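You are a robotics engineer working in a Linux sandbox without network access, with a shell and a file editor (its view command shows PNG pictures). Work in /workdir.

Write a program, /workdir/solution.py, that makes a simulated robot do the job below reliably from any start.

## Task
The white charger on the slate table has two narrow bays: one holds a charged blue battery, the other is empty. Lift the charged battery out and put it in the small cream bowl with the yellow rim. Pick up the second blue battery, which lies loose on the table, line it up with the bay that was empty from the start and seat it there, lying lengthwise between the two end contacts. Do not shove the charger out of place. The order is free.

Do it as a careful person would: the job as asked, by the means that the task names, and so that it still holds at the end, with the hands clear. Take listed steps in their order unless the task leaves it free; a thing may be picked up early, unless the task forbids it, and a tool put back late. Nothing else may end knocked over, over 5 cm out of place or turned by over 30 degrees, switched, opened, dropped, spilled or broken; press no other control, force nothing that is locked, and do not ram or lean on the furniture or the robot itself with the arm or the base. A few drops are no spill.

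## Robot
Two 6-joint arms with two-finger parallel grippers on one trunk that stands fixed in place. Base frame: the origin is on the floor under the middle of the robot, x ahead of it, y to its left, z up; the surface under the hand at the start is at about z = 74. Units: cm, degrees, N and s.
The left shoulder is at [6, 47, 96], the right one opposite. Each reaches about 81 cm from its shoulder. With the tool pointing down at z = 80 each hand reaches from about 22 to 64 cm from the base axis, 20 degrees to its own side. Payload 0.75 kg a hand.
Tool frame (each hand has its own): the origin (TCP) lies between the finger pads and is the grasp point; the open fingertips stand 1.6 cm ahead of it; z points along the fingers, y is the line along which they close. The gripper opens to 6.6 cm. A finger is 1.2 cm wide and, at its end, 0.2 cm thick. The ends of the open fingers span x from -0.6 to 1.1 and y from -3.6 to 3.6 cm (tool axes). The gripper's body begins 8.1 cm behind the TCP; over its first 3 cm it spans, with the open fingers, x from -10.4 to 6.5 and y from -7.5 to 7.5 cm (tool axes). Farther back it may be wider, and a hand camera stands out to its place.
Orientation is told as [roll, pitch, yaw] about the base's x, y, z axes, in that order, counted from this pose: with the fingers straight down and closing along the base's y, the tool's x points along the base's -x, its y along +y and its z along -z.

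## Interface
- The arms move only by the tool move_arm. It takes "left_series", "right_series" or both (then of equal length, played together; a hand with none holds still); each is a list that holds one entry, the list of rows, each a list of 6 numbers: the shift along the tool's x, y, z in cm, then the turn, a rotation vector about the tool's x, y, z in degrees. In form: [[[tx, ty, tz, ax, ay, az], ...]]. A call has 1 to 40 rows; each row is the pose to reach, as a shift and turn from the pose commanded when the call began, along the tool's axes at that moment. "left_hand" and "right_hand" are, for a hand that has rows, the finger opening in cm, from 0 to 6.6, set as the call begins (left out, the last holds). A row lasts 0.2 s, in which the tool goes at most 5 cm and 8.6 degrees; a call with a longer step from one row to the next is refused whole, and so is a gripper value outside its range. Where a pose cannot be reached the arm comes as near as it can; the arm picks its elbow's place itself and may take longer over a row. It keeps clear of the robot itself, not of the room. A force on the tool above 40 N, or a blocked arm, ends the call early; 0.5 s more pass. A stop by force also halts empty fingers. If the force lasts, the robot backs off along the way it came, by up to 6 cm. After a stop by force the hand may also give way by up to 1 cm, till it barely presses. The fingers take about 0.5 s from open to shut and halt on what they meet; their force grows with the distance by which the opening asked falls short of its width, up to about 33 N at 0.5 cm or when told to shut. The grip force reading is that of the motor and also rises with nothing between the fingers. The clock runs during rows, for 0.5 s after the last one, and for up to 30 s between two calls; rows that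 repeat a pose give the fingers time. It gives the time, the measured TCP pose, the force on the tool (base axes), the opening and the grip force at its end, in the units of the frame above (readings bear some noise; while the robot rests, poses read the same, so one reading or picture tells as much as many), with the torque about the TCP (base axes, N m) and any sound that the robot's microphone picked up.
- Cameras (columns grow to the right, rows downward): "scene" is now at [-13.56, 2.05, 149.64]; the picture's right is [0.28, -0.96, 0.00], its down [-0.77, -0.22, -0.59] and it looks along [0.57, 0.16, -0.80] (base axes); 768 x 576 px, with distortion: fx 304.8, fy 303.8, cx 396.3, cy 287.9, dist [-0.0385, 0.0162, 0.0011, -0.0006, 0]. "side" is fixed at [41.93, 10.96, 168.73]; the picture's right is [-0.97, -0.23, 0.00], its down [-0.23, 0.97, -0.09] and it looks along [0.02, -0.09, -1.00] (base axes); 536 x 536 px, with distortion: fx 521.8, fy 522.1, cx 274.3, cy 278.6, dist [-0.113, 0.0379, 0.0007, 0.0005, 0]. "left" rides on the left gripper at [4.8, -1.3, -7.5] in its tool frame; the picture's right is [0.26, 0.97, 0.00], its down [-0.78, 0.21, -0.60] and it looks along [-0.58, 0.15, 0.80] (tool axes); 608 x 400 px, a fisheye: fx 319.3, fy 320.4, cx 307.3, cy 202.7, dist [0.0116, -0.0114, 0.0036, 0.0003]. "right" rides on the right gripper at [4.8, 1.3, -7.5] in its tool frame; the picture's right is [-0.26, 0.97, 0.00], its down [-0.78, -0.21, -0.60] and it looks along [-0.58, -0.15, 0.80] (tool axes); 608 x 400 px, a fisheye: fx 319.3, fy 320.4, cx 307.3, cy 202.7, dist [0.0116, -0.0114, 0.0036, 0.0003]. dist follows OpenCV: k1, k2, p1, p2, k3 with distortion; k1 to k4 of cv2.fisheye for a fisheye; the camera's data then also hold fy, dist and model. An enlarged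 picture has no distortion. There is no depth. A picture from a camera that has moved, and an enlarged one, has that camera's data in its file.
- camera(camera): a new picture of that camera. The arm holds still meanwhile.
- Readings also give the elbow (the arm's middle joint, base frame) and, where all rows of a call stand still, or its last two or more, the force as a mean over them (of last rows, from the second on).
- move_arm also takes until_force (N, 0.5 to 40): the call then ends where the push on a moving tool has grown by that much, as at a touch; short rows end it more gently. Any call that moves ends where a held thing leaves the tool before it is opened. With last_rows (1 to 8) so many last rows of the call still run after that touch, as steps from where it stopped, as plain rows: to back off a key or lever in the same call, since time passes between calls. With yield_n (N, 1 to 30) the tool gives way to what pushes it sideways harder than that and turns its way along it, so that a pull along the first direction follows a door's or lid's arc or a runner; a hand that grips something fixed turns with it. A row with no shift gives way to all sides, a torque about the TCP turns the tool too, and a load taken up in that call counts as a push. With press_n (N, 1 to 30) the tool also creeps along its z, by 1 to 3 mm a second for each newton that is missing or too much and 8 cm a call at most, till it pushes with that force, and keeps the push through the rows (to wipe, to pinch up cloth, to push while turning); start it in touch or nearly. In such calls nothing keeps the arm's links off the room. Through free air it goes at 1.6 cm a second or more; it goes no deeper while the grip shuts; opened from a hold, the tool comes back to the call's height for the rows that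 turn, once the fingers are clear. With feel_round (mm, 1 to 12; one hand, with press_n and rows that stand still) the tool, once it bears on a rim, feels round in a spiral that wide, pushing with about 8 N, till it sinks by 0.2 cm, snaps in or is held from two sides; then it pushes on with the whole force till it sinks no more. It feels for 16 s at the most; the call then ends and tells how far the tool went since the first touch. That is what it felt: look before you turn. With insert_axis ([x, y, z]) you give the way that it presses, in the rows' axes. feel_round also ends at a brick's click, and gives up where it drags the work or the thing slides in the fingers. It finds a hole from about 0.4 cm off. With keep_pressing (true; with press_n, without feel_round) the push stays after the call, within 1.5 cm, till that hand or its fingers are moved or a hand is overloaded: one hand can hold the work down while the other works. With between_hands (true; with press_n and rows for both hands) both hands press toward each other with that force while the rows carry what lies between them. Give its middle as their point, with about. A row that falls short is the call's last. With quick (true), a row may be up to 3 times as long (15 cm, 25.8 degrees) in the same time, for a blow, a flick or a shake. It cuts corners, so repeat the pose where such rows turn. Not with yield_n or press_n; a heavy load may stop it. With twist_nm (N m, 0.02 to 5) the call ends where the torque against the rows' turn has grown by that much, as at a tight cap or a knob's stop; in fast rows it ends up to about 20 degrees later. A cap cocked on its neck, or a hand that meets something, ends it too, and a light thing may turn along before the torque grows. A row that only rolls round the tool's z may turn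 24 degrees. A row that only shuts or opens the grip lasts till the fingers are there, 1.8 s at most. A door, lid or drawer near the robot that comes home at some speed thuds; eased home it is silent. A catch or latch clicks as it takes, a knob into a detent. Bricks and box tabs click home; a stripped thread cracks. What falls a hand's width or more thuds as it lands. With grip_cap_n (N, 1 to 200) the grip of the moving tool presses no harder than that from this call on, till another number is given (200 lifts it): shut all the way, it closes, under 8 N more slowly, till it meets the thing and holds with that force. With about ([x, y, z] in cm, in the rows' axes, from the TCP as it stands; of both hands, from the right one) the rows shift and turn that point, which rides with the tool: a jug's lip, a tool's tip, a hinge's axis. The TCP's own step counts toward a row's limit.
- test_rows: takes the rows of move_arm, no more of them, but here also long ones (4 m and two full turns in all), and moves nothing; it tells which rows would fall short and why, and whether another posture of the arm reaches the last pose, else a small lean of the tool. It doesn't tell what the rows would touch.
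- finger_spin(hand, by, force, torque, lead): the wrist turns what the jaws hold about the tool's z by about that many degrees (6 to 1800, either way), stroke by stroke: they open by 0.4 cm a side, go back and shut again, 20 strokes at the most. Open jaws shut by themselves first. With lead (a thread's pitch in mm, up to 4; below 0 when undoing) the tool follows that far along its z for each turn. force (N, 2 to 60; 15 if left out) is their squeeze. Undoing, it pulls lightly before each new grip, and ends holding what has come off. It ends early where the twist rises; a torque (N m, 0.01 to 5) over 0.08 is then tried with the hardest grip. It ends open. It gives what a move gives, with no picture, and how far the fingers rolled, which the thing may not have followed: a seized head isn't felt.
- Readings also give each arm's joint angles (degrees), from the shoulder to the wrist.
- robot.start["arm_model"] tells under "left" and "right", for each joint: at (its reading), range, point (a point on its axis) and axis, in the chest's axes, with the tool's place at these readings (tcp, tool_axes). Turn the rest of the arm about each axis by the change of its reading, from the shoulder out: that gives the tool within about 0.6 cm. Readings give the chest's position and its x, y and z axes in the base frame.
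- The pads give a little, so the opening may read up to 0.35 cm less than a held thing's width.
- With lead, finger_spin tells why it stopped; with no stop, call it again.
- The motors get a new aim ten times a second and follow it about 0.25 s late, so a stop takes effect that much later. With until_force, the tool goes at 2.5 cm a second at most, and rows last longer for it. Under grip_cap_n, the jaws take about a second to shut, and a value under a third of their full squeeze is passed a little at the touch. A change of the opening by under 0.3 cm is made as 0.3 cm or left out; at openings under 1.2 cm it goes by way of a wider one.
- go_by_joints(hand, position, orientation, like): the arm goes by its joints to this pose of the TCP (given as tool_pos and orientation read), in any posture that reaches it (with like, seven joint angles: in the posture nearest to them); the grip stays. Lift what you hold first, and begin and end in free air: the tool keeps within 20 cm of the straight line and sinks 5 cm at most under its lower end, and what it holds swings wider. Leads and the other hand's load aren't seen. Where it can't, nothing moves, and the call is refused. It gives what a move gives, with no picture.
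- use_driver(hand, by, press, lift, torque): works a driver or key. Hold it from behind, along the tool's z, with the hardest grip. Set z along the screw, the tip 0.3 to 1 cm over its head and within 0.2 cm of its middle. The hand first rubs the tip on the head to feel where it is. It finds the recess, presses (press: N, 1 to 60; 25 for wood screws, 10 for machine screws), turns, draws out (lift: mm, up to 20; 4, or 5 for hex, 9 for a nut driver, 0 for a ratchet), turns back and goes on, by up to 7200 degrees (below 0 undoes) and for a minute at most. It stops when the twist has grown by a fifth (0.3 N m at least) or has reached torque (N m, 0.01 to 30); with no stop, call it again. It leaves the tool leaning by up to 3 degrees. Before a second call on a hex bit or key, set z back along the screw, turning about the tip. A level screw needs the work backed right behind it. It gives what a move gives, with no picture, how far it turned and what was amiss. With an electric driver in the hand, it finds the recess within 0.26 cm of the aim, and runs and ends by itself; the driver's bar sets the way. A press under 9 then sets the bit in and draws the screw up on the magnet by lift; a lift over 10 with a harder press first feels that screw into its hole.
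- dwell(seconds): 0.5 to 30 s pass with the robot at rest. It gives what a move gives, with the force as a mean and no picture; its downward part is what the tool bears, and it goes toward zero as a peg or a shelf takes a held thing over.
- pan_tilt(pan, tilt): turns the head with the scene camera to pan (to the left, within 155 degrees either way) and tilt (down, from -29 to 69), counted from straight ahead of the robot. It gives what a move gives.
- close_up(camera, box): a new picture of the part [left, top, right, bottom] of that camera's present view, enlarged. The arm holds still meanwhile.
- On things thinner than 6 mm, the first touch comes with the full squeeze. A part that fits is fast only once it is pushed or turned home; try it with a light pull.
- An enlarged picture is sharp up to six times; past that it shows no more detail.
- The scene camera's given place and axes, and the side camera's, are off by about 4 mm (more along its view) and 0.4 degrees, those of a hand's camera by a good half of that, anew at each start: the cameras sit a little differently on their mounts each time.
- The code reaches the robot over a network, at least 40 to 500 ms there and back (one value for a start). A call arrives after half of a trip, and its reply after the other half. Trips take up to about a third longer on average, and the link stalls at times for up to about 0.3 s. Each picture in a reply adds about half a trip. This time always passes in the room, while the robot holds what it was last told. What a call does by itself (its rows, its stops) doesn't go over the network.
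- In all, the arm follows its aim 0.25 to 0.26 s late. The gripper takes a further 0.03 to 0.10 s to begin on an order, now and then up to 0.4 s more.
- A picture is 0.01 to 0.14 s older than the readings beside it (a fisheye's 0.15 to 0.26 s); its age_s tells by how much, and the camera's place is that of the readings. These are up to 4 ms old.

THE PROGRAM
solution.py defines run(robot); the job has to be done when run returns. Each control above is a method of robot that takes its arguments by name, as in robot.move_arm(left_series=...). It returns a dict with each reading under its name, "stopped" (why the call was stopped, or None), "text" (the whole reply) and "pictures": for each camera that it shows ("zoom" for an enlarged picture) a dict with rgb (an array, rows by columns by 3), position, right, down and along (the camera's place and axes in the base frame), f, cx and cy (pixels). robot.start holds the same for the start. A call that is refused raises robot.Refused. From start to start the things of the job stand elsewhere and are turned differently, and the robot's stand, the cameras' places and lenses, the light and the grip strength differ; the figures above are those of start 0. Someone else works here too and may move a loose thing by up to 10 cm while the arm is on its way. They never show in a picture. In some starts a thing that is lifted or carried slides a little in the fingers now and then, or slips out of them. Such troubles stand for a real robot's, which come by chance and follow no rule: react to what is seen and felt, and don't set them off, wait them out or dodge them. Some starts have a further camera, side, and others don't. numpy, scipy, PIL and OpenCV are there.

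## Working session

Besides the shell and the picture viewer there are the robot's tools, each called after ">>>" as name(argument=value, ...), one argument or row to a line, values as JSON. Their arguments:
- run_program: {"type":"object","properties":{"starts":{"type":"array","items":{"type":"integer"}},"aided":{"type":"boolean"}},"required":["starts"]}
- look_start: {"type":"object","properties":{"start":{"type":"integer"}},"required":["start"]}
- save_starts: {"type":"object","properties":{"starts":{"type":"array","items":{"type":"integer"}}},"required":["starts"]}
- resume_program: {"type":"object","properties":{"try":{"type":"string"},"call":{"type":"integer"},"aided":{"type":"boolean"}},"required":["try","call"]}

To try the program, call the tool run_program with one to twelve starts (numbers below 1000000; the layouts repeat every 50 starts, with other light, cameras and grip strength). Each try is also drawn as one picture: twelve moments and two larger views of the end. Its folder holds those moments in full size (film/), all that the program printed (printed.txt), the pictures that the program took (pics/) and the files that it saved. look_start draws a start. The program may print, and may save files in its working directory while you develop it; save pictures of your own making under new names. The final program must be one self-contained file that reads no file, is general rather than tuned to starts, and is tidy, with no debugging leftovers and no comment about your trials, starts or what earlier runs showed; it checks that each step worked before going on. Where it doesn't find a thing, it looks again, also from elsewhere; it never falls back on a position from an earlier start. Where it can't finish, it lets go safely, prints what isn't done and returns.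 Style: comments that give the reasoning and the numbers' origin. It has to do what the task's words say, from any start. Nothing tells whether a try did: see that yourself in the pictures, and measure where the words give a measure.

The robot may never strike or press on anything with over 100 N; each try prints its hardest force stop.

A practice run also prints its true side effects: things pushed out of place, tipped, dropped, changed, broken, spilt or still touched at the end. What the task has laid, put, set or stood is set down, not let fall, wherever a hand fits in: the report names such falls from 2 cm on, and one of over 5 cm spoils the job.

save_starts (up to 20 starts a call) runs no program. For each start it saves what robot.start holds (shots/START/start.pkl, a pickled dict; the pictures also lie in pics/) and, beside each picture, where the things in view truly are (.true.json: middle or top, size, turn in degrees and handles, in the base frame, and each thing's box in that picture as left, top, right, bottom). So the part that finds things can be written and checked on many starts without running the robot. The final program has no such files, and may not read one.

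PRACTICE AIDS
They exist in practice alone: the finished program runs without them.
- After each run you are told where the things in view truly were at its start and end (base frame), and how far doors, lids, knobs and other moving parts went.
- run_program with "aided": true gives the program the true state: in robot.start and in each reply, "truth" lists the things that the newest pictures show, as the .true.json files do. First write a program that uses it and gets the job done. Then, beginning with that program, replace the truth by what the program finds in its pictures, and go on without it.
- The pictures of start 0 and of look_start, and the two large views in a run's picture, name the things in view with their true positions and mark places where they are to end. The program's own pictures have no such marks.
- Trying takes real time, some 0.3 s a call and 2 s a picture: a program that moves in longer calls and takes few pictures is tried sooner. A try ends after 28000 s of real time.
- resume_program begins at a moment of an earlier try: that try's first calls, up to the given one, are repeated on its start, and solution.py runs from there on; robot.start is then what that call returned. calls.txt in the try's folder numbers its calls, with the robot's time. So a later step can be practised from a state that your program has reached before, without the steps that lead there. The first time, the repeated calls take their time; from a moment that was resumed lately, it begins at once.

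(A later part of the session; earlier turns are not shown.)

```bash
cd /workdir; cat > lst.py <<'E'
import json,glob,pickle,sys,os
for s in sorted(int(x) for x in os.listdir('shots')):
    d=pickle.load(open(f'shots/{s}/start.pkl','rb'))
    th={}
    for f in glob.glob(f'shots/{s}/pics/*.true.json'):
        for t in json.load(open(f))['things']:
            k=(t['name'],tuple(t.get('centre',t.get('top'))))
            th[k]=t
    print(s,list(d['pictures']),d['left_tool_pos'],d['right_tool_pos'],d['head pan, tilt'],d['chest position'], d['arm_model']['left']['point'][1])
    for k,t in sorted(th.items()):
        print('    ',k,t.get('size'),t.get('yaw'),t.get('tilt'),t.get('foot_top_z'))
E
python3 lst.py
```

```text
0 ['scene', 'right', 'left', 'side'] [33.5, 11.44, 103.37] [33.77, -10.46, 103.76] [16.1, 53.6] [-0.02, 0.02, 96.01] [6.0, 47.0, 0.0]
     ('cell charger', (49.7, 0.0, 75.6)) [10.0, 11.7, 3.2] -90.0 0 [74.0, 77.2]
     ('cell charger cord', (62.6, 1.6, 77.2)) None None None None
     ('left charger bay', (51.2, 2.2, 76.0)) [1.7, 5.3] -90.0 None None
     ('rechargeable cell', (51.3, -2.1, 76.7)) [1.4, 4.9, 1.4] -90.0 9 [75.9, 77.5]
     ('rechargeable cell', (54.9, -17.5, 74.7)) [1.4, 4.9, 1.4] -171.0 0 [74.0, 75.4]
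     ('small mixing bowl', (48.9, 20.9, 76.8)) [15.0, 15.0, 5.6] -68.0 0 [74.0, 79.6]
1 ['scene', 'right', 'left', 'side'] [40.81, 9.01, 95.26] [46.05, -33.87, 94.69] [-0.7, 48.0] [0.01, -0.0, 95.98] [6.0, 47.0, 0.0]
     ('cell charger', (44.6, -5.0, 75.6)) [10.0, 11.7, 3.2] -90.0 0 [74.0, 77.2]
     ('cell charger cord', (57.6, -3.4, 77.2)) None None None None
     ('cell charger plug', (68.0, -5.0, 76.1)) [3.6, 4.0, 4.3] -90.0 1 [74.0, 78.3]
     ('left charger bay', (46.2, -2.8, 76.0)) [1.7, 5.3] -90.0 None None
     ('rechargeable cell', (39.6, -27.8, 74.7)) [1.4, 4.9, 1.4] 141.0 0 [74.0, 75.4]
     ('rechargeable cell', (46.2, -7.1, 76.7)) [1.4, 4.9, 1.4] -90.0 9 [75.9, 77.5]
     ('small mixing bowl', (35.8, 13.7, 76.8)) [15.0, 15.0, 5.6] 170.0 0 [74.0, 79.6]
2 ['scene', 'right', 'left', 'side'] [34.49, 8.08, 102.26] [38.17, -16.95, 98.79] [20.1, 67.5] [-0.01, 0.01, 96.02] [6.0, 47.0, 0.0]
     ('cell charger', (54.6, -5.0, 75.6)) [10.0, 11.7, 3.2] -90.0 0 [74.0, 77.2]
     ('cell charger cord', (67.6, -3.5, 77.2)) None None None None
     ('left charger bay', (56.2, -2.8, 76.0)) [1.7, 5.3] -90.0 None None
     ('rechargeable cell', (56.2, -7.1, 76.7)) [1.4, 4.9, 1.4] -90.0 9 [75.9, 77.5]
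     ('rechargeable cell', (57.7, -15.2, 74.7)) [1.4, 4.9, 1.4] -26.0 0 [74.0, 75.4]
     ('small mixing bowl', (37.5, 9.5, 76.8)) [15.0, 15.0, 5.6] 78.0 0 [74.0, 79.6]
3 ['scene', 'right', 'left', 'side'] [34.88, 6.23, 101.25] [41.6, -30.25, 96.06] [-1.9, 66.0] [-0.0, -0.01, 96.02] [6.0, 47.0, 0.0]
     ('cell charger', (44.7, -10.0, 75.6)) [10.0, 11.7, 3.2] -90.0 0 [74.0, 77.2]
     ('cell charger cord', (57.6, -8.4, 77.2)) None None None None
     ('cell charger plug', (68.0, -10.0, 76.1)) [3.6, 4.0, 4.3] -90.0 1 [74.0, 78.3]
     ('left charger bay', (46.2, -7.8, 76.0)) [1.7, 5.3] -90.0 None None
     ('rechargeable cell', (32.0, -28.8, 74.7)) [1.4, 4.9, 1.4] 44.0 0 [74.0, 75.4]
     ('rechargeable cell', (46.3, -12.1, 76.7)) [1.4, 4.9, 1.4] -90.0 9 [75.9, 77.5]
     ('small mixing bowl', (27.2, 7.5, 76.8)) [15.0, 15.0, 5.6] -84.0 0 [74.0, 79.6]
4 ['scene', 'right', 'left', 'side'] [32.99, 12.98, 103.39] [39.47, -13.84, 97.63] [-4.2, 46.1] [-0.01, -0.0, 95.99] [6.0, 47.0, 0.0]
     ('cell charger', (49.7, 0.0, 75.6)) [10.0, 11.7, 3.2] -90.0 0 [74.0, 77.2]
     ('cell charger cord', (62.6, 1.5, 77.2)) None None None None
     ('cell charger plug', (73.0, 0.0, 76.1)) [3.6, 4.0, 4.3] -90.0 1 [74.0, 78.3]
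     ('left charger bay', (51.2, 2.2, 76.0)) [1.7, 5.3] -90.0 None None
     ('rechargeable cell', (42.3, -23.8, 74.7)) [1.4, 4.9, 1.4] -95.0 0 [74.0, 75.4]
     ('rechargeable cell', (51.3, -2.1, 76.7)) [1.4, 4.9, 1.4] -90.0 9 [75.9, 77.5]
     ('small mixing bowl', (34.0, 24.3, 76.8)) [15.0, 15.0, 5.6] 107.0 0 [74.0, 79.6]
5 ['scene', 'right', 'left', 'side'] [28.4, 5.78, 105.45] [43.74, -23.73, 96.14] [-11.4, 60.5] [-0.0, -0.0, 96.01] [6.0, 47.0, 0.0]
     ('cell charger', (44.7, -5.0, 75.6)) [10.0, 11.7, 3.2] -90.0 0 [74.0, 77.2]
     ('cell charger cord', (57.6, -3.4, 77.2)) None None None None
     ('cell charger plug', (68.0, -5.0, 76.1)) [3.6, 4.0, 4.3] -90.0 1 [74.0, 78.3]
     ('left charger bay', (46.2, -2.8, 76.0)) [1.7, 5.3] -90.0 None None
     ('rechargeable cell', (25.6, -19.7, 74.7)) [1.4, 4.9, 1.4] -150.0 0 [74.0, 75.4]
     ('rechargeable cell', (46.3, -7.1, 76.7)) [1.4, 4.9, 1.4] -90.0 9 [75.9, 77.5]
     ('small mixing bowl', (48.7, 11.8, 76.8)) [15.0, 15.0, 5.6] -3.0 0 [74.0, 79.6]
6 ['scene', 'right', 'left', 'side'] [34.68, 7.25, 101.3] [36.13, -21.04, 99.09] [9.3, 50.8] [0.02, -0.01, 95.99] [6.0, 47.0, 0.0]
     ('cell charger', (49.6, -10.0, 75.6)) [10.0, 11.7, 3.2] -90.0 0 [74.0, 77.2]
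     ('cell charger cord', (62.6, -8.5, 77.2)) None None None None
     ('cell charger plug', (73.0, -10.0, 76.1)) [3.6, 4.0, 4.3] -90.0 1 [74.0, 78.3]
     ('left charger bay', (51.2, -7.8, 76.0)) [1.7, 5.3] -90.0 None None
     ('rechargeable cell', (51.2, -12.1, 76.7)) [1.4, 4.9, 1.4] -90.0 9 [75.9, 77.5]
     ('rechargeable cell', (58.3, -26.9, 74.7)) [1.4, 4.9, 1.4] 90.0 0 [74.0, 75.4]
     ('small mixing bowl', (44.3, 14.9, 76.8)) [15.0, 15.0, 5.6] -89.0 0 [74.0, 79.6]
7 ['scene', 'right', 'left', 'side'] [39.25, 14.4, 96.26] [41.5, -29.84, 99.5] [1.2, 50.0] [-0.02, -0.01, 96.0] [6.0, 47.0, 0.0]
     ('cell charger', (44.6, -5.0, 75.6)) [10.0, 11.7, 3.2] -90.0 0 [74.0, 77.2]
     ('cell charger cord', (57.6, -3.4, 77.2)) None None None None
     ('cell charger plug', (68.0, -5.0, 76.1)) [3.6, 4.0, 4.3] -90.0 1 [74.0, 78.3]
     ('left charger bay', (46.2, -2.8, 76.0)) [1.7, 5.3] -90.0 None None
     ('rechargeable cell', (36.5, -32.7, 74.7)) [1.4, 4.9, 1.4] 169.0 0 [74.0, 75.4]
     ('rechargeable cell', (46.2, -7.1, 76.7)) [1.4, 4.9, 1.4] -90.0 9 [75.9, 77.5]
     ('small mixing bowl', (40.5, 19.8, 76.8)) [15.0, 15.0, 5.6] 65.0 0 [74.0, 79.6]
8 ['scene', 'right', 'left', 'side'] [33.85, 10.39, 99.44] [48.63, -32.43, 97.37] [-13.5, 54.2] [-0.0, 0.0, 96.0] [6.0, 47.0, 0.0]
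     ('cell charger', (49.6, -10.0, 75.6)) [10.0, 11.7, 3.2] -90.0 0 [74.0, 77.2]
     ('cell charger cord', (62.6, -8.5, 77.2)) None None None None
     ('cell charger plug', (73.0, -10.0, 76.1)) [3.6, 4.0, 4.3] -90.0 1 [74.0, 78.3]
     ('left charger bay', (51.2, -7.8, 76.0)) [1.7, 5.3] -90.0 None None
     ('rechargeable cell', (51.2, -12.1, 76.7)) [1.4, 4.9, 1.4] -90.0 9 [75.9, 77.5]
     ('rechargeable cell', (54.8, -34.6, 74.7)) [1.4, 4.9, 1.4] 60.0 0 [74.0, 75.4]
     ('small mixing bowl', (53.6, 11.5, 76.8)) [15.0, 15.0, 5.6] -108.0 0 [74.0, 79.6]
9 ['scene', 'right', 'left', 'side'] [33.05, 12.71, 102.34] [32.42, -14.21, 103.81] [2.8, 64.6] [-0.02, 0.01, 96.01] [6.0, 47.0, 0.0]
     ('cell charger', (49.7, -5.0, 75.6)) [10.0, 11.7, 3.2] -90.0 0 [74.0, 77.2]
     ('cell charger cord', (62.6, -3.4, 77.2)) None None None None
     ('left charger bay', (51.2, -2.8, 76.0)) [1.7, 5.3] -90.0 None None
     ('rechargeable cell', (47.8, -29.8, 74.7)) [1.4, 4.9, 1.4] -18.0 0 [74.0, 75.4]
     ('rechargeable cell', (51.3, -7.1, 76.7)) [1.4, 4.9, 1.4] -90.0 9 [75.9, 77.5]
     ('small mixing bowl', (37.8, 21.7, 76.8)) [15.0, 15.0, 5.6] -127.0 0 [74.0, 79.6]
10 ['scene', 'right', 'left', 'side'] [33.35, 12.0, 102.35] [36.49, -20.39, 98.58] [5.5, 54.7] [-0.03, -0.0, 96.01] [6.0, 47.0, 0.0]
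     ('cell charger', (49.6, -5.0, 75.6)) [10.0, 11.7, 3.2] -90.0 0 [74.0, 77.2]
     ('cell charger cord', (62.6, -3.5, 77.2)) None None None None
     ('cell charger plug', (73.0, -5.0, 76.1)) [3.6, 4.0, 4.3] -90.0 1 [74.0, 78.3]
     ('left charger bay', (51.2, -2.8, 76.0)) [1.7, 5.3] -90.0 None None
     ('rechargeable cell', (38.1, -32.6, 74.7)) [1.4, 4.9, 1.4] 46.0 0 [74.0, 75.4]
     ('rechargeable cell', (51.2, -7.1, 76.7)) [1.4, 4.9, 1.4] -90.0 9 [75.9, 77.5]
     ('small mixing bowl', (38.9, 15.7, 76.8)) [15.0, 15.0, 5.6] -23.0 0 [74.0, 79.6]
11 ['scene', 'right', 'left', 'side'] [33.77, 10.41, 97.5] [35.85, -21.54, 104.48] [-8.9, 59.5] [-0.01, -0.02, 95.99] [6.0, 47.0, 0.0]
     ('cell charger', (44.6, -5.0, 75.6)) [10.0, 11.7, 3.2] -90.0 0 [74.0, 77.2]
     ('cell charger cord', (57.6, -3.4, 77.2)) None None None None
     ('cell charger plug', (68.0, -5.0, 76.1)) [3.6, 4.0, 4.3] -90.0 1 [74.0, 78.3]
     ('left charger bay', (46.2, -2.8, 76.0)) [1.7, 5.3] -90.0 None None
     ('rechargeable cell', (46.2, -7.1, 76.7)) [1.4, 4.9, 1.4] -90.0 9 [75.9, 77.5]
     ('rechargeable cell', (48.0, -16.9, 74.7)) [1.4, 4.9, 1.4] -79.0 0 [74.0, 75.4]
     ('small mixing bowl', (44.6, 17.3, 76.8)) [15.0, 15.0, 5.6] 4.0 0 [74.0, 79.6]
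12 ['scene', 'right', 'left', 'side'] [34.06, 9.68, 103.1] [38.77, -22.57, 97.17] [-8.2, 40.7] [-0.01, -0.01, 95.98] [6.0, 47.0, 0.0]
     ('cell charger', (44.7, -10.0, 75.6)) [10.0, 11.7, 3.2] -90.0 0 [74.0, 77.2]
     ('cell charger cord', (57.6, -8.4, 77.2)) None None None None
     ('cell charger plug', (68.0, -10.0, 76.1)) [3.6, 4.0, 4.3] -90.0 1 [74.0, 78.3]
     ('left charger bay', (46.2, -7.8, 76.0)) [1.7, 5.3] -90.0 None None
     ('rechargeable cell', (46.3, -12.1, 76.7)) [1.4, 4.9, 1.4] -90.0 9 [75.9, 77.5]
     ('rechargeable cell', (53.4, -31.4, 74.7)) [1.4, 4.9, 1.4] 176.0 0 [74.0, 75.4]
     ('small mixing bowl', (48.6, 10.9, 76.8)) [15.0, 15.0, 5.6] 96.0 0 [74.0, 79.6]
13 ['scene', 'right', 'left', 'side'] [28.52, 5.23, 104.33] [35.07, -22.83, 103.61] [-13.8, 63.6] [-0.01, 0.01, 95.99] [6.0, 47.0, 0.0]
     ('cell charger', (44.6, -5.0, 75.6)) [10.0, 11.7, 3.2] -90.0 0 [74.0, 77.2]
     ('cell charger cord', (57.6, -3.4, 77.2)) None None None None
     ('left charger bay', (46.2, -2.8, 76.0)) [1.7, 5.3] -90.0 None None
     ('rechargeable cell', (34.4, -23.7, 74.7)) [1.4, 4.9, 1.4] 127.0 0 [74.0, 75.4]
     ('rechargeable cell', (46.2, -7.1, 76.7)) [1.4, 4.9, 1.4] -90.0 9 [75.9, 77.5]
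     ('small mixing bowl', (34.1, 10.8, 76.8)) [15.0, 15.0, 5.6] -104.0 0 [74.0, 79.6]
14 ['scene', 'right', 'left', 'side'] [33.49, 11.66, 102.17] [33.89, -10.19, 102.01] [-6.2, 53.5] [-0.01, -0.01, 96.0] [6.0, 47.0, 0.0]
     ('cell charger', (49.7, 0.0, 75.6)) [10.0, 11.7, 3.2] -90.0 0 [74.0, 77.2]
     ('cell charger cord', (62.6, 1.5, 77.2)) None None None None
     ('left charger bay', (51.2, 2.2, 76.0)) [1.7, 5.3] -90.0 None None
     ('rechargeable cell', (51.3, -2.1, 76.7)) [1.4, 4.9, 1.4] -90.0 9 [75.9, 77.5]
     ('rechargeable cell', (56.8, -15.9, 74.7)) [1.4, 4.9, 1.4] 57.0 0 [74.0, 75.4]
     ('small mixing bowl', (36.6, 18.9, 76.8)) [15.0, 15.0, 5.6] 172.0 0 [74.0, 79.6]
15 ['scene', 'right', 'left', 'side'] [40.12, 11.66, 96.33] [36.72, -19.91, 97.86] [6.2, 60.7] [0.03, 0.02, 95.99] [6.0, 47.0, 0.0]
     ('cell charger', (44.6, -5.0, 75.6)) [10.0, 11.7, 3.2] -90.0 0 [74.0, 77.2]
     ('cell charger cord', (57.6, -3.4, 77.2)) None None None None
     ('cell charger plug', (68.0, -5.0, 76.1)) [3.6, 4.0, 4.3] -90.0 1 [74.0, 78.3]
     ('left charger bay', (46.2, -2.8, 76.0)) [1.7, 5.3] -90.0 None None
     ('rechargeable cell', (36.3, -29.5, 74.7)) [1.4, 4.9, 1.4] -151.0 0 [74.0, 75.4]
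     ('rechargeable cell', (46.2, -7.1, 76.7)) [1.4, 4.9, 1.4] -90.0 9 [75.9, 77.5]
     ('small mixing bowl', (37.0, 17.4, 76.8)) [15.0, 15.0, 5.6] -87.0 0 [74.0, 79.6]
16 ['scene', 'right', 'left', 'side'] [39.15, 14.59, 97.54] [36.71, -19.9, 96.61] [5.5, 48.3] [0.01, -0.01, 96.0] [6.0, 47.0, 0.0]
     ('cell charger', (44.6, -10.0, 75.6)) [10.0, 11.7, 3.2] -90.0 0 [74.0, 77.2]
     ('cell charger cord', (57.6, -8.4, 77.2)) None None None None
     ('cell charger plug', (68.0, -10.0, 76.1)) [3.6, 4.0, 4.3] -90.0 1 [74.0, 78.3]
     ('left charger bay', (46.2, -7.8, 76.0)) [1.7, 5.3] -90.0 None None
     ('rechargeable cell', (46.2, -12.1, 76.7)) [1.4, 4.9, 1.4] -90.0 9 [75.9, 77.5]
     ('rechargeable cell', (51.3, -18.8, 74.7)) [1.4, 4.9, 1.4] -28.0 0 [74.0, 75.4]
     ('small mixing bowl', (45.2, 13.8, 76.8)) [15.0, 15.0, 5.6] 155.0 0 [74.0, 79.6]
17 ['scene', 'right', 'left', 'side'] [33.17, 12.4, 101.74] [31.95, -15.31, 105.63] [12.3, 54.4] [-0.0, 0.0, 96.0] [6.0, 47.0, 0.0]
     ('cell charger', (49.6, -5.0, 75.6)) [10.0, 11.7, 3.2] -90.0 0 [74.0, 77.2]
     ('cell charger cord', (62.6, -3.5, 77.2)) None None None None
     ('left charger bay', (51.2, -2.8, 76.0)) [1.7, 5.3] -90.0 None None
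     ('rechargeable cell', (35.2, -17.8, 74.7)) [1.4, 4.9, 1.4] -54.0 0 [74.0, 75.4]
     ('rechargeable cell', (51.2, -7.1, 76.7)) [1.4, 4.9, 1.4] -90.0 9 [75.9, 77.5]
     ('small mixing bowl', (38.6, 22.3, 76.8)) [15.0, 15.0, 5.6] 24.0 0 [74.0, 79.6]
18 ['scene', 'right', 'left', 'side'] [33.17, 12.46, 104.21] [39.01, -15.06, 96.11] [2.3, 48.9] [0.02, 0.02, 96.0] [6.0, 47.0, 0.0]
     ('cell charger', (49.7, 0.0, 75.6)) [10.0, 11.7, 3.2] -90.0 0 [74.0, 77.2]
     ('cell charger cord', (62.6, 1.6, 77.2)) None None None None
     ('cell charger plug', (73.0, 0.0, 76.1)) [3.6, 4.0, 4.3] -90.0 1 [74.0, 78.3]
     ('left charger bay', (51.2, 2.2, 76.0)) [1.7, 5.3] -90.0 None None
     ('rechargeable cell', (51.3, -2.1, 76.7)) [1.4, 4.9, 1.4] -90.0 9 [75.9, 77.5]
     ('rechargeable cell', (55.0, -19.2, 74.7)) [1.4, 4.9, 1.4] 115.0 0 [74.0, 75.4]
     ('small mixing bowl', (45.9, 20.9, 76.8)) [15.0, 15.0, 5.6] -2.0 0 [74.0, 79.6]
19 ['scene', 'right', 'left', 'side'] [28.07, 7.14, 104.92] [35.55, -22.06, 101.89] [-2.2, 43.6] [0.01, -0.0, 96.0] [6.0, 47.0, 0.0]
     ('cell charger', (44.6, -5.0, 75.6)) [10.0, 11.7, 3.2] -90.0 0 [74.0, 77.2]
     ('cell charger cord', (57.6, -3.4, 77.2)) None None None None
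     ('cell charger plug', (68.0, -5.0, 76.1)) [3.6, 4.0, 4.3] -90.0 1 [74.0, 78.3]
     ('left charger bay', (46.2, -2.8, 76.0)) [1.7, 5.3] -90.0 None None
     ('rechargeable cell', (44.0, -24.0, 74.7)) [1.4, 4.9, 1.4] -36.0 0 [74.0, 75.4]
     ('rechargeable cell', (46.2, -7.1, 76.7)) [1.4, 4.9, 1.4] -90.0 9 [75.9, 77.5]
     ('small mixing bowl', (38.2, 22.2, 76.8)) [15.0, 15.0, 5.6] 127.0 0 [74.0, 79.6]
20 ['scene', 'right', 'left', 'side'] [34.41, 8.51, 101.47] [39.45, -23.87, 103.58] [9.4, 59.5] [0.0, 0.0, 96.01] [6.0, 47.0, 0.0]
     ('cell charger', (44.7, -5.0, 75.6)) [10.0, 11.7, 3.2] -90.0 0 [74.0, 77.2]
     ('cell charger cord', (57.6, -3.4, 77.2)) None None None None
     ('cell charger plug', (68.0, -5.0, 76.1)) [3.6, 4.0, 4.3] -90.0 1 [74.0, 78.3]
     ('left charger bay', (46.2, -2.8, 76.0)) [1.7, 5.3] -90.0 None None
     ('rechargeable cell', (46.3, -7.1, 76.7)) [1.4, 4.9, 1.4] -90.0 9 [75.9, 77.5]
     ('rechargeable cell', (46.7, -22.5, 74.7)) [1.4, 4.9, 1.4] 87.0 0 [74.0, 75.4]
     ('small mixing bowl', (46.1, 12.2, 76.8)) [15.0, 15.0, 5.6] 10.0 0 [74.0, 79.6]
21 ['scene', 'right', 'left', 'side'] [34.1, 9.44, 98.17] [36.61, -20.25, 100.02] [7.9, 42.8] [-0.01, -0.0, 96.0] [6.0, 47.0, 0.0]
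     ('cell charger', (49.6, -5.0, 75.6)) [10.0, 11.7, 3.2] -90.0 0 [74.0, 77.2]
     ('cell charger cord', (62.6, -3.5, 77.2)) None None None None
     ('left charger bay', (51.2, -2.8, 76.0)) [1.7, 5.3] -90.0 None None
     ('rechargeable cell', (51.2, -7.1, 76.7)) [1.4, 4.9, 1.4] -90.0 9 [75.9, 77.5]
     ('rechargeable cell', (57.1, -14.9, 74.7)) [1.4, 4.9, 1.4] 105.0 0 [74.0, 75.4]
     ('small mixing bowl', (43.4, 16.7, 76.8)) [15.0, 15.0, 5.6] -73.0 0 [74.0, 79.6]
22 ['scene', 'right', 'left', 'side'] [34.68, 7.15, 103.78] [37.24, -18.99, 96.67] [14.4, 57.8] [0.01, -0.01, 96.01] [6.0, 47.0, 0.0]
     ('cell charger', (44.6, -5.0, 75.6)) [10.0, 11.7, 3.2] -90.0 0 [74.0, 77.2]
     ('cell charger cord', (57.6, -3.4, 77.2)) None None None None
     ('cell charger plug', (68.0, -5.0, 76.1)) [3.6, 4.0, 4.3] -90.0 1 [74.0, 78.3]
     ('left charger bay', (46.2, -2.8, 76.0)) [1.7, 5.3] -90.0 None None
     ('rechargeable cell', (38.1, -18.3, 74.7)) [1.4, 4.9, 1.4] 63.0 0 [74.0, 75.4]
     ('rechargeable cell', (46.2, -7.1, 76.7)) [1.4, 4.9, 1.4] -90.0 9 [75.9, 77.5]
     ('small mixing bowl', (42.7, 10.4, 76.8)) [15.0, 15.0, 5.6] 97.0 0 [74.0, 79.6]
23 ['scene', 'right', 'left', 'side'] [33.91, 10.2, 97.4] [38.38, -16.56, 96.59] [-6.4, 65.9] [-0.0, 0.0, 96.0] [6.0, 47.0, 0.0]
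     ('cell charger', (44.6, -5.0, 75.6)) [10.0, 11.7, 3.2] -90.0 0 [74.0, 77.2]
     ('cell charger cord', (57.6, -3.4, 77.2)) None None None None
     ('cell charger plug', (68.0, -5.0, 76.1)) [3.6, 4.0, 4.3] -90.0 1 [74.0, 78.3]
     ('left charger bay', (46.2, -2.8, 76.0)) [1.7, 5.3] -90.0 None None
     ('rechargeable cell', (42.8, -17.3, 74.7)) [1.4, 4.9, 1.4] 10.0 0 [74.0, 75.4]
     ('rechargeable cell', (46.2, -7.1, 76.7)) [1.4, 4.9, 1.4] -90.0 9 [75.9, 77.5]
     ('small mixing bowl', (35.7, 17.9, 76.8)) [15.0, 15.0, 5.6] -52.0 0 [74.0, 79.6]
24 ['scene', 'right', 'left', 'side'] [33.95, 9.93, 97.21] [40.03, -24.28, 96.61] [-3.8, 61.2] [0.0, -0.02, 96.0] [6.0, 47.0, 0.0]
     ('cell charger', (49.7, -5.0, 75.6)) [10.0, 11.7, 3.2] -90.0 0 [74.0, 77.2]
     ('cell charger cord', (62.6, -3.4, 77.2)) None None None None
     ('cell charger plug', (73.0, -5.0, 76.1)) [3.6, 4.0, 4.3] -90.0 1 [74.0, 78.3]
     ('left charger bay', (51.2, -2.8, 76.0)) [1.7, 5.3] -90.0 None None
     ('rechargeable cell', (51.3, -7.1, 76.7)) [1.4, 4.9, 1.4] -90.0 9 [75.9, 77.5]
     ('rechargeable cell', (59.2, -22.2, 74.7)) [1.4, 4.9, 1.4] -138.0 0 [74.0, 75.4]
     ('small mixing bowl', (35.9, 19.1, 76.8)) [15.0, 15.0, 5.6] 114.0 0 [74.0, 79.6]
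25 ['scene', 'right', 'left', 'side'] [41.84, 23.12, 97.59] [32.28, -14.49, 100.09] [3.2, 60.0] [0.01, -0.0, 96.01] [6.0, 47.0, 0.0]
     ('cell charger', (49.7, 0.0, 75.6)) [10.0, 11.7, 3.2] -90.0 0 [74.0, 77.2]
     ('cell charger cord', (62.6, 1.5, 77.2)) None None None None
     ('cell charger plug', (73.0, 0.0, 76.1)) [3.6, 4.0, 4.3] -90.0 1 [74.0, 78.3]
     ('left charger bay', (51.2, 2.2, 76.0)) [1.7, 5.3] -90.0 None None
     ('rechargeable cell', (39.0, -16.0, 74.7)) [1.4, 4.9, 1.4] -69.0 0 [74.0, 75.4]
     ('rechargeable cell', (51.3, -2.1, 76.7)) [1.4, 4.9, 1.4] -90.0 9 [75.9, 77.5]
     ('small mixing bowl', (45.3, 20.5, 76.8)) [15.0, 15.0, 5.6] -51.0 0 [74.0, 79.6]
26 ['scene', 'right', 'left', 'side'] [33.21, 12.22, 100.92] [32.49, -14.09, 101.87] [9.2, 54.7] [0.01, -0.0, 95.99] [6.0, 47.0, 0.0]
     ('cell charger', (44.7, -5.0, 75.6)) [10.0, 11.7, 3.2] -90.0 0 [74.0, 77.2]
     ('cell charger cord', (57.6, -3.4, 77.2)) None None None None
     ('cell charger plug', (68.0, -5.0, 76.1)) [3.6, 4.0, 4.3] -90.0 1 [74.0, 78.3]
     ('left charger bay', (46.2, -2.8, 76.0)) [1.7, 5.3] -90.0 None None
     ('rechargeable cell', (30.6, -10.2, 74.7)) [1.4, 4.9, 1.4] -166.0 0 [74.0, 75.4]
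     ('rechargeable cell', (46.3, -7.1, 76.7)) [1.4, 4.9, 1.4] -90.0 9 [75.9, 77.5]
     ('small mixing bowl', (33.7, 20.6, 76.8)) [15.0, 15.0, 5.6] 61.0 0 [74.0, 79.6]
27 ['scene', 'right', 'left', 'side'] [33.8, 10.51, 104.12] [37.45, -18.55, 98.62] [1.4, 60.4] [0.01, 0.0, 96.02] [6.0, 47.0, 0.0]
     ('cell charger', (44.6, -5.0, 75.6)) [10.0, 11.7, 3.2] -90.0 0 [74.0, 77.2]
     ('cell charger cord', (57.6, -3.4, 77.2)) None None None None
     ('cell charger plug', (68.0, -5.0, 76.1)) [3.6, 4.0, 4.3] -90.0 1 [74.0, 78.3]
     ('left charger bay', (46.2, -2.8, 76.0)) [1.7, 5.3] -90.0 None None
     ('rechargeable cell', (46.2, -7.1, 76.7)) [1.4, 4.9, 1.4] -90.0 9 [75.9, 77.5]
     ('rechargeable cell', (47.9, -22.0, 74.7)) [1.4, 4.9, 1.4] 141.0 0 [74.0, 75.4]
     ('small mixing bowl', (42.7, 15.7, 76.8)) [15.0, 15.0, 5.6] 138.0 0 [74.0, 79.6]
28 ['scene', 'right', 'left', 'side'] [38.78, 15.67, 95.36] [33.07, -12.68, 104.7] [21.1, 40.3] [0.01, 0.0, 96.0] [6.0, 47.0, 0.0]
     ('cell charger', (49.6, -5.0, 75.6)) [10.0, 11.7, 3.2] -90.0 0 [74.0, 77.2]
     ('cell charger cord', (62.6, -3.5, 77.2)) None None None None
     ('cell charger plug', (73.0, -5.0, 76.1)) [3.6, 4.0, 4.3] -90.0 1 [74.0, 78.3]
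     ('left charger bay', (51.2, -2.8, 76.0)) [1.7, 5.3] -90.0 None None
     ('rechargeable cell', (51.2, -7.1, 76.7)) [1.4, 4.9, 1.4] -90.0 9 [75.9, 77.5]
     ('rechargeable cell', (60.0, -20.4, 74.7)) [1.4, 4.9, 1.4] 2.0 0 [74.0, 75.4]
     ('small mixing bowl', (41.0, 21.6, 76.8)) [15.0, 15.0, 5.6] -32.0 0 [74.0, 79.6]
29 ['scene', 'right', 'left', 'side'] [40.28, 11.02, 95.22] [36.44, -20.55, 101.52] [-0.1, 62.6] [-0.0, 0.0, 96.01] [6.0, 47.0, 0.0]
     ('cell charger', (44.6, -5.0, 75.6)) [10.0, 11.7, 3.2] -90.0 0 [74.0, 77.2]
     ('cell charger cord', (57.6, -3.4, 77.2)) None None None None
     ('cell charger plug', (68.0, -5.0, 76.1)) [3.6, 4.0, 4.3] -90.0 1 [74.0, 78.3]
     ('left charger bay', (46.2, -2.8, 76.0)) [1.7, 5.3] -90.0 None None
     ('rechargeable cell', (38.8, -22.5, 74.7)) [1.4, 4.9, 1.4] 161.0 0 [74.0, 75.4]
     ('rechargeable cell', (46.2, -7.1, 76.7)) [1.4, 4.9, 1.4] -90.0 9 [75.9, 77.5]
     ('small mixing bowl', (34.9, 19.0, 76.8)) [15.0, 15.0, 5.6] 35.0 0 [74.0, 79.6]
30 ['scene', 'right', 'left', 'side'] [41.67, 19.62, 96.12] [32.6, -13.75, 103.3] [-3.7, 43.7] [0.0, -0.01, 96.01] [6.0, 47.0, 0.0]
     ('cell charger', (49.6, -5.0, 75.6)) [10.0, 11.7, 3.2] -90.0 0 [74.0, 77.2]
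     ('cell charger cord', (62.6, -3.5, 77.2)) None None None None
     ('cell charger plug', (73.0, -5.0, 76.1)) [3.6, 4.0, 4.3] -90.0 1 [74.0, 78.3]
     ('left charger bay', (51.2, -2.8, 76.0)) [1.7, 5.3] -90.0 None None
     ('rechargeable cell', (33.5, -23.8, 74.7)) [1.4, 4.9, 1.4] -124.0 0 [74.0, 75.4]
     ('rechargeable cell', (51.2, -7.1, 76.7)) [1.4, 4.9, 1.4] -90.0 9 [75.9, 77.5]
     ('small mixing bowl', (40.0, 23.3, 76.8)) [15.0, 15.0, 5.6] -1.0 0 [74.0, 79.6]
31 ['scene', 'right', 'left', 'side'] [33.94, 10.13, 103.37] [32.27, -14.48, 102.77] [2.7, 63.6] [0.0, -0.01, 95.99] [6.0, 47.0, 0.0]
     ('cell charger', (44.6, -5.0, 75.6)) [10.0, 11.7, 3.2] -90.0 0 [74.0, 77.2]
     ('cell charger cord', (57.6, -3.4, 77.2)) None None None None
     ('cell charger plug', (68.0, -5.0, 76.1)) [3.6, 4.0, 4.3] -90.0 1 [74.0, 78.3]
     ('left charger bay', (46.2, -2.8, 76.0)) [1.7, 5.3] -90.0 None None
     ('rechargeable cell', (44.4, -19.4, 74.7)) [1.4, 4.9, 1.4] 27.0 0 [74.0, 75.4]
     ('rechargeable cell', (46.2, -7.1, 76.7)) [1.4, 4.9, 1.4] -90.0 9 [75.9, 77.5]
     ('small mixing bowl', (43.9, 10.4, 76.8)) [15.0, 15.0, 5.6] 100.0 0 [74.0, 79.6]
32 ['scene', 'right', 'left', 'side'] [40.9, 8.39, 94.38] [35.48, -22.13, 101.63] [17.7, 49.5] [0.01, 0.0, 95.99] [6.0, 47.0, 0.0]
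     ('cell charger', (44.6, -10.0, 75.6)) [10.0, 11.7, 3.2] -90.0 0 [74.0, 77.2]
     ('cell charger cord', (57.6, -8.4, 77.2)) None None None None
     ('cell charger plug', (68.0, -10.0, 76.1)) [3.6, 4.0, 4.3] -90.0 1 [74.0, 78.3]
     ('left charger bay', (46.2, -7.8, 76.0)) [1.7, 5.3] -90.0 None None
     ('rechargeable cell', (32.7, -17.3, 74.7)) [1.4, 4.9, 1.4] 150.0 0 [74.0, 75.4]
     ('rechargeable cell', (46.2, -12.1, 76.7)) [1.4, 4.9, 1.4] -90.0 9 [75.9, 77.5]
     ('small mixing bowl', (43.2, 17.0, 76.8)) [15.0, 15.0, 5.6] 92.0 0 [74.0, 79.6]
33 ['scene', 'right', 'left', 'side'] [39.53, 13.56, 97.59] [31.48, -16.22, 103.57] [-4.7, 53.3] [0.0, 0.01, 95.99] [6.0, 47.0, 0.0]
     ('cell charger', (44.6, -5.0, 75.6)) [10.0, 11.7, 3.2] -90.0 0 [74.0, 77.2]
     ('cell charger cord', (57.6, -3.4, 77.2)) None None None None
     ('cell charger plug', (68.0, -5.0, 76.1)) [3.6, 4.0, 4.3] -90.0 1 [74.0, 78.3]
     ('left charger bay', (46.2, -2.8, 76.0)) [1.7, 5.3] -90.0 None None
     ('rechargeable cell', (31.6, -24.1, 74.7)) [1.4, 4.9, 1.4] 125.0 0 [74.0, 75.4]
     ('rechargeable cell', (46.2, -7.1, 76.7)) [1.4, 4.9, 1.4] -90.0 9 [75.9, 77.5]
     ('small mixing bowl', (40.1, 21.4, 76.8)) [15.0, 15.0, 5.6] -45.0 0 [74.0, 79.6]
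34 ['scene', 'right', 'left', 'side'] [31.35, 16.58, 104.94] [33.69, -10.81, 98.82] [6.0, 54.7] [0.02, -0.01, 95.98] [6.0, 47.0, 0.0]
     ('cell charger', (44.7, 0.0, 75.6)) [10.0, 11.7, 3.2] -90.0 0 [74.0, 77.2]
     ('cell charger cord', (57.6, 1.6, 77.2)) None None None None
     ('cell charger plug', (68.0, 0.0, 76.1)) [3.6, 4.0, 4.3] -90.0 1 [74.0, 78.3]
     ('left charger bay', (46.2, 2.2, 76.0)) [1.7, 5.3] -90.0 None None
     ('rechargeable cell', (40.1, -16.8, 74.7)) [1.4, 4.9, 1.4] -165.0 0 [74.0, 75.4]
     ('rechargeable cell', (46.3, -2.1, 76.7)) [1.4, 4.9, 1.4] -90.0 9 [75.9, 77.5]
     ('small mixing bowl', (47.4, 20.2, 76.8)) [15.0, 15.0, 5.6] 89.0 0 [74.0, 79.6]
35 ['scene', 'right', 'left', 'side'] [34.48, 7.97, 97.98] [35.97, -27.44, 96.01] [11.2, 61.9] [0.02, 0.02, 96.02] [6.0, 47.0, 0.0]
     ('cell charger', (49.6, -10.0, 75.6)) [10.0, 11.7, 3.2] -90.0 0 [74.0, 77.2]
     ('cell charger cord', (62.6, -8.5, 77.2)) None None None None
     ('left charger bay', (51.2, -7.8, 76.0)) [1.7, 5.3] -90.0 None None
     ('rechargeable cell', (41.2, -25.0, 74.7)) [1.4, 4.9, 1.4] -33.0 0 [74.0, 75.4]
     ('rechargeable cell', (51.2, -12.1, 76.7)) [1.4, 4.9, 1.4] -90.0 9 [75.9, 77.5]
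     ('small mixing bowl', (53.5, 14.8, 76.8)) [15.0, 15.0, 5.6] -78.0 0 [74.0, 79.6]
36 ['scene', 'right', 'left', 'side'] [37.04, 19.39, 97.91] [36.27, -20.8, 99.26] [-8.5, 51.5] [0.01, 0.01, 96.0] [6.0, 47.0, 0.0]
     ('cell charger', (49.7, 0.0, 75.6)) [10.0, 11.7, 3.2] -90.0 0 [74.0, 77.2]
     ('cell charger cord', (62.6, 1.5, 77.2)) None None None None
     ('left charger bay', (51.2, 2.2, 76.0)) [1.7, 5.3] -90.0 None None
     ('rechargeable cell', (34.9, -20.1, 74.7)) [1.4, 4.9, 1.4] 154.0 0 [74.0, 75.4]
     ('rechargeable cell', (51.3, -2.1, 76.7)) [1.4, 4.9, 1.4] -90.0 9 [75.9, 77.5]
     ('small mixing bowl', (35.2, 16.3, 76.8)) [15.0, 15.0, 5.6] 180.0 0 [74.0, 79.6]
37 ['scene', 'right', 'left', 'side'] [32.79, 13.5, 104.84] [36.12, -21.05, 104.5] [13.9, 53.9] [0.0, 0.02, 96.0] [6.0, 47.0, 0.0]
     ('cell charger', (44.6, -5.0, 75.6)) [10.0, 11.7, 3.2] -90.0 0 [74.0, 77.2]
     ('cell charger cord', (57.6, -3.4, 77.2)) None None None None
     ('cell charger plug', (68.0, -5.0, 76.1)) [3.6, 4.0, 4.3] -90.0 1 [74.0, 78.3]
     ('left charger bay', (46.2, -2.8, 76.0)) [1.7, 5.3] -90.0 None None
     ('rechargeable cell', (26.7, -21.5, 74.7)) [1.4, 4.9, 1.4] 73.0 0 [74.0, 75.4]
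     ('rechargeable cell', (46.2, -7.1, 76.7)) [1.4, 4.9, 1.4] -90.0 9 [75.9, 77.5]
     ('small mixing bowl', (44.5, 20.9, 76.8)) [15.0, 15.0, 5.6] 24.0 0 [74.0, 79.6]
38 ['scene', 'right', 'left', 'side'] [34.92, 5.77, 98.34] [40.46, -29.3, 100.34] [8.2, 61.1] [0.01, -0.0, 95.99] [6.0, 47.0, 0.0]
     ('cell charger', (49.6, -10.0, 75.6)) [10.0, 11.7, 3.2] -90.0 0 [74.0, 77.2]
     ('cell charger cord', (62.6, -8.5, 77.2)) None None None None
     ('cell charger plug', (73.0, -10.0, 76.1)) [3.6, 4.0, 4.3] -90.0 1 [74.0, 78.3]
     ('left charger bay', (51.2, -7.8, 76.0)) [1.7, 5.3] -90.0 None None
     ('rechargeable cell', (40.7, -30.7, 74.7)) [1.4, 4.9, 1.4] 146.0 0 [74.0, 75.4]
     ('rechargeable cell', (51.2, -12.1, 76.7)) [1.4, 4.9, 1.4] -90.0 9 [75.9, 77.5]
     ('small mixing bowl', (34.8, 4.9, 76.8)) [15.0, 15.0, 5.6] 6.0 0 [74.0, 79.6]
39 ['scene', 'right', 'left', 'side'] [34.43, 8.18, 97.88] [37.16, -19.24, 100.97] [-14.3, 52.4] [0.01, -0.0, 96.01] [6.0, 47.0, 0.0]
     ('cell charger', (44.6, -5.0, 75.6)) [10.0, 11.7, 3.2] -90.0 0 [74.0, 77.2]
     ('cell charger cord', (57.6, -3.4, 77.2)) None None None None
     ('cell charger plug', (68.0, -5.0, 76.1)) [3.6, 4.0, 4.3] -90.0 1 [74.0, 78.3]
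     ('left charger bay', (46.2, -2.8, 76.0)) [1.7, 5.3] -90.0 None None
     ('rechargeable cell', (46.2, -7.1, 76.7)) [1.4, 4.9, 1.4] -90.0 9 [75.9, 77.5]
     ('rechargeable cell', (48.0, -28.7, 74.7)) [1.4, 4.9, 1.4] 89.0 0 [74.0, 75.4]
     ('small mixing bowl', (33.0, 12.3, 76.8)) [15.0, 15.0, 5.6] -160.0 0 [74.0, 79.6]
```

```bash
cd /workdir; mkdir -p dev; cat > dev/mont.py <<'E'
import sys,pickle,numpy as np,cv2
cam=sys.argv[1]; out=sys.argv[2]; ss=[int(x) for x in sys.argv[3:]]
ims=[]
for s in ss:
    d=pickle.load(open(f'shots/{s}/start.pkl','rb'))
    im=d['pictures'][cam]['rgb'][:,:,::-1].copy()
    cv2.putText(im,str(s),(5,25),0,0.9,(0,255,255),2)
    ims.append(im)
h=max(i.shape[0] for i in ims); w=max(i.shape[1] for i in ims)
ims=[cv2.copyMakeBorder(i,0,h-i.shape[0],0,w-i.shape[1],0) for i in ims]
n=3
while len(ims)%n: ims.append(np.zeros_like(ims[0]))
cv2.imwrite(out,np.vstack([np.hstack(ims[i:i+n]) for i in range(0,len(ims),n)]))
E
python3 dev/mont.py scene dev/m_scene.png 1 2 3 4 5 6; python3 dev/mont.py side dev/m_side.png 1 2 3 4 5 6
python3 - <<'E'
import pickle,numpy as np
for s in range(40):
    d=pickle.load(open(f'shots/{s}/start.pkl','rb'))
    p=d['pictures']
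    print(s,p['scene']['position'],p['scene']['f'],p['scene']['rgb'].shape,'|',p['side']['position'],p['side']['along'],p['side']['f'],p['side']['rgb'].shape,'|',p['right']['f'],p['right']['cx'],p['right']['cy'],p['right']['rgb'].shape,p['right']['model'])
E
```

```text
0 [-13.56   2.05 149.64] 304.8 (576, 768, 3) | [ 41.93  10.96 168.73] [ 0.0212 -0.0894 -0.9958] 521.8 (536, 536, 3) | 319.3 307.3 202.7 (400, 608, 3) fisheye
1 [-1.2740e+01 -1.0000e-01  1.5039e+02] 347.1 (576, 768, 3) | [ 34.07 -19.51 167.26] [-0.0837  0.1877 -0.9786] 511.2 (536, 536, 3) | 319.3 307.3 202.7 (400, 608, 3) fisheye
2 [-15.25   2.   148.03] 301.2 (576, 768, 3) | [ 47.67  12.7  202.86] [-0.1006 -0.1269 -0.9868] 654.6 (536, 536, 3) | 319.3 307.3 202.7 (400, 608, 3) fisheye
3 [-14.71  -0.2  148.19] 327.2 (576, 768, 3) | [ 12.74   5.31 166.49] [ 0.099  -0.1651 -0.9813] 492.1 (536, 536, 3) | 319.3 307.3 202.7 (400, 608, 3) fisheye
4 [-12.59  -0.59 150.67] 393.7 (576, 768, 3) | [ 51.74  19.15 167.47] [-0.2761 -0.2627 -0.9245] 560.3 (536, 536, 3) | 319.3 307.3 202.7 (400, 608, 3) fisheye
5 [-14.16  -1.31 148.8 ] 401.8 (576, 768, 3) | [ 49.   -16.94 164.52] [-0.2457  0.1727 -0.9538] 512.5 (536, 536, 3) | 319.3 307.3 202.7 (400, 608, 3) fisheye
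6 [-13.1    1.25 150.01] 409.7 (576, 768, 3) | [ 31.02   5.3  170.84] [ 0.1145 -0.1138 -0.9869] 456.8 (536, 536, 3) | 319.3 307.3 202.7 (400, 608, 3) fisheye
7 [-12.92   0.17 150.12] 418.5 (576, 768, 3) | [ 20.32 -11.22 171.18] [ 0.0546  0.042  -0.9976] 470.3 (536, 536, 3) | 319.3 307.3 202.7 (400, 608, 3) fisheye
8 [-13.54  -1.73 149.56] 346.4 (576, 768, 3) | [ 16.1  -16.27 164.8 ] [ 0.3543  0.1366 -0.9251] 516.7 (536, 536, 3) | 319.3 307.3 202.7 (400, 608, 3) fisheye
9 [-14.54   0.3  148.33] 351.6 (576, 768, 3) | [ 37.57  20.71 172.2 ] [-0.0871 -0.2449 -0.9656] 542.3 (536, 536, 3) | 319.3 307.3 202.7 (400, 608, 3) fisheye
10 [-13.42   0.71 149.5 ] 306.8 (576, 768, 3) | [  7.02 -18.64 164.42] [ 0.25    0.1927 -0.9489] 527.6 (536, 536, 3) | 319.3 307.3 202.7 (400, 608, 3) fisheye
11 [-14.    -1.05 148.91] 330.9 (576, 768, 3) | [ 55.91 -14.   160.42] [-0.2806  0.1989 -0.939 ] 566.7 (536, 536, 3) | 319.3 307.3 202.7 (400, 608, 3) fisheye
12 [-12.24  -1.22 151.45] 424.7 (576, 768, 3) | [ 62.57 -16.01 165.98] [-0.272   0.1127 -0.9557] 633.3 (536, 536, 3) | 319.3 307.3 202.7 (400, 608, 3) fisheye
13 [-14.59  -1.5  148.44] 368.3 (576, 768, 3) | [ 10.82  -2.77 162.1 ] [ 0.2553 -0.0299 -0.9664] 590.3 (536, 536, 3) | 319.3 307.3 202.7 (400, 608, 3) fisheye
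14 [-13.3   -0.8  149.66] 423.1 (576, 768, 3) | [ 55.13  10.88 169.38] [-0.1961 -0.1556 -0.9682] 580.8 (536, 536, 3) | 319.3 307.3 202.7 (400, 608, 3) fisheye
15 [-14.1    0.73 148.77] 314.1 (576, 768, 3) | [  5.19  13.1  163.37] [ 0.2271 -0.2268 -0.9471] 557.8 (536, 536, 3) | 319.3 307.3 202.7 (400, 608, 3) fisheye
16 [-12.8    0.77 150.36] 392.4 (576, 768, 3) | [ 47.81  -9.43 165.68] [-0.1709  0.0904 -0.9811] 588.3 (536, 536, 3) | 319.3 307.3 202.7 (400, 608, 3) fisheye
17 [-13.53   1.57 149.53] 354.1 (576, 768, 3) | [ 61.14  13.15 162.92] [-0.4055 -0.128  -0.9051] 594.6 (536, 536, 3) | 319.3 307.3 202.7 (400, 608, 3) fisheye
18 [-12.82   0.31 150.27] 359.5 (576, 768, 3) | [ 47.18  13.23 169.27] [-0.0395 -0.1809 -0.9827] 560.2 (536, 536, 3) | 319.3 307.3 202.7 (400, 608, 3) fisheye
19 [-12.37  -0.32 151.02] 308.0 (576, 768, 3) | [ 72.76   9.66 199.42] [-0.3486 -0.0617 -0.9353] 654.6 (536, 536, 3) | 319.3 307.3 202.7 (400, 608, 3) fisheye
20 [-14.01   1.1  148.9 ] 403.0 (576, 768, 3) | [ 58.6  -14.87 160.62] [-0.3127  0.1561 -0.9369] 617.2 (536, 536, 3) | 319.3 307.3 202.7 (400, 608, 3) fisheye
21 [-12.39   1.15 151.13] 325.8 (576, 768, 3) | [ 63.42  -0.56 163.94] [-0.2825  0.0044 -0.9593] 652.6 (536, 536, 3) | 319.3 307.3 202.7 (400, 608, 3) fisheye
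22 [-13.95   1.74 149.11] 329.5 (576, 768, 3) | [ 37.66  10.15 160.96] [-0.1186 -0.1899 -0.9746] 630.0 (536, 536, 3) | 319.3 307.3 202.7 (400, 608, 3) fisheye
23 [-14.73  -0.67 148.19] 388.4 (576, 768, 3) | [ 49.74  22.48 162.82] [-0.2983 -0.2616 -0.9179] 577.6 (536, 536, 3) | 319.3 307.3 202.7 (400, 608, 3) fisheye
24 [-14.12  -0.44 148.72] 385.3 (576, 768, 3) | [ 63.94  19.32 169.1 ] [-0.2922 -0.2831 -0.9135] 525.5 (536, 536, 3) | 319.3 307.3 202.7 (400, 608, 3) fisheye
25 [-13.98   0.37 148.85] 407.5 (576, 768, 3) | [ 13.06  -1.7  164.78] [ 0.2435  0.0788 -0.9667] 591.5 (536, 536, 3) | 319.3 307.3 202.7 (400, 608, 3) fisheye
26 [-13.47   1.17 149.51] 391.5 (576, 768, 3) | [ 11.28  -3.29 163.16] [ 0.1523  0.079  -0.9852] 551.9 (536, 536, 3) | 319.3 307.3 202.7 (400, 608, 3) fisheye
27 [-14.02   0.17 148.81] 406.0 (576, 768, 3) | [ 64.24 -11.38 162.25] [-0.3321  0.1278 -0.9346] 654.6 (536, 536, 3) | 319.3 307.3 202.7 (400, 608, 3) fisheye
28 [-12.7    3.08 151.5 ] 327.9 (576, 768, 3) | [ 43.17  16.69 173.36] [-0.044  -0.1411 -0.989 ] 510.0 (536, 536, 3) | 319.3 307.3 202.7 (400, 608, 3) fisheye
29 [-1.4280e+01 -1.0000e-02  1.4856e+02] 339.5 (576, 768, 3) | [  2.72   4.22 164.19] [ 0.3519 -0.0646 -0.9338] 567.6 (536, 536, 3) | 319.3 307.3 202.7 (400, 608, 3) fisheye
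30 [-12.4   -0.53 151.  ] 390.0 (576, 768, 3) | [ 28.61 -19.24 167.58] [ 0.0434  0.2024 -0.9783] 561.5 (536, 536, 3) | 319.3 307.3 202.7 (400, 608, 3) fisheye
31 [-14.41   0.3  148.44] 313.9 (576, 768, 3) | [ 51.01 -25.32 157.67] [-0.2489  0.2916 -0.9236] 575.4 (536, 536, 3) | 319.3 307.3 202.7 (400, 608, 3) fisheye
32 [-13.25   2.39 150.18] 312.4 (576, 768, 3) | [ 18.76  -1.11 163.05] [ 0.141   0.0031 -0.99  ] 564.3 (536, 536, 3) | 319.3 307.3 202.7 (400, 608, 3) fisheye
33 [-13.27  -0.61 149.68] 384.8 (576, 768, 3) | [ -4.57 -13.34 199.29] [ 0.2446  0.1243 -0.9616] 654.6 (536, 536, 3) | 319.3 307.3 202.7 (400, 608, 3) fisheye
34 [-13.43   0.77 149.49] 335.0 (576, 768, 3) | [ 40.02 -19.52 162.46] [-0.1181  0.2719 -0.9551] 555.5 (536, 536, 3) | 319.3 307.3 202.7 (400, 608, 3) fisheye
35 [-14.32   1.26 148.63] 308.4 (576, 768, 3) | [ 61.36   6.48 163.41] [-0.3092 -0.1201 -0.9434] 538.4 (536, 536, 3) | 319.3 307.3 202.7 (400, 608, 3) fisheye
36 [-13.15  -1.13 149.91] 422.2 (576, 768, 3) | [  5.09   3.37 162.03] [ 0.3405 -0.0914 -0.9358] 555.8 (536, 536, 3) | 319.3 307.3 202.7 (400, 608, 3) fisheye
37 [-13.52   1.77 149.6 ] 363.5 (576, 768, 3) | [ -1.43   0.45 166.81] [ 3.529e-01 -4.000e-04 -9.357e-01] 595.2 (536, 536, 3) | 319.3 307.3 202.7 (400, 608, 3) fisheye
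38 [-14.17   0.95 148.72] 332.3 (576, 768, 3) | [ 20.46 -14.79 166.42] [ 0.0933  0.0976 -0.9908] 521.1 (536, 536, 3) | 319.3 307.3 202.7 (400, 608, 3) fisheye
39 [-13.16  -1.92 149.5 ] 419.6 (576, 768, 3) | [  4.8  -22.75 203.24] [ 0.2339  0.1604 -0.9589] 654.6 (536, 536, 3) | 319.3 307.3 202.7 (400, 608, 3) fisheye
```

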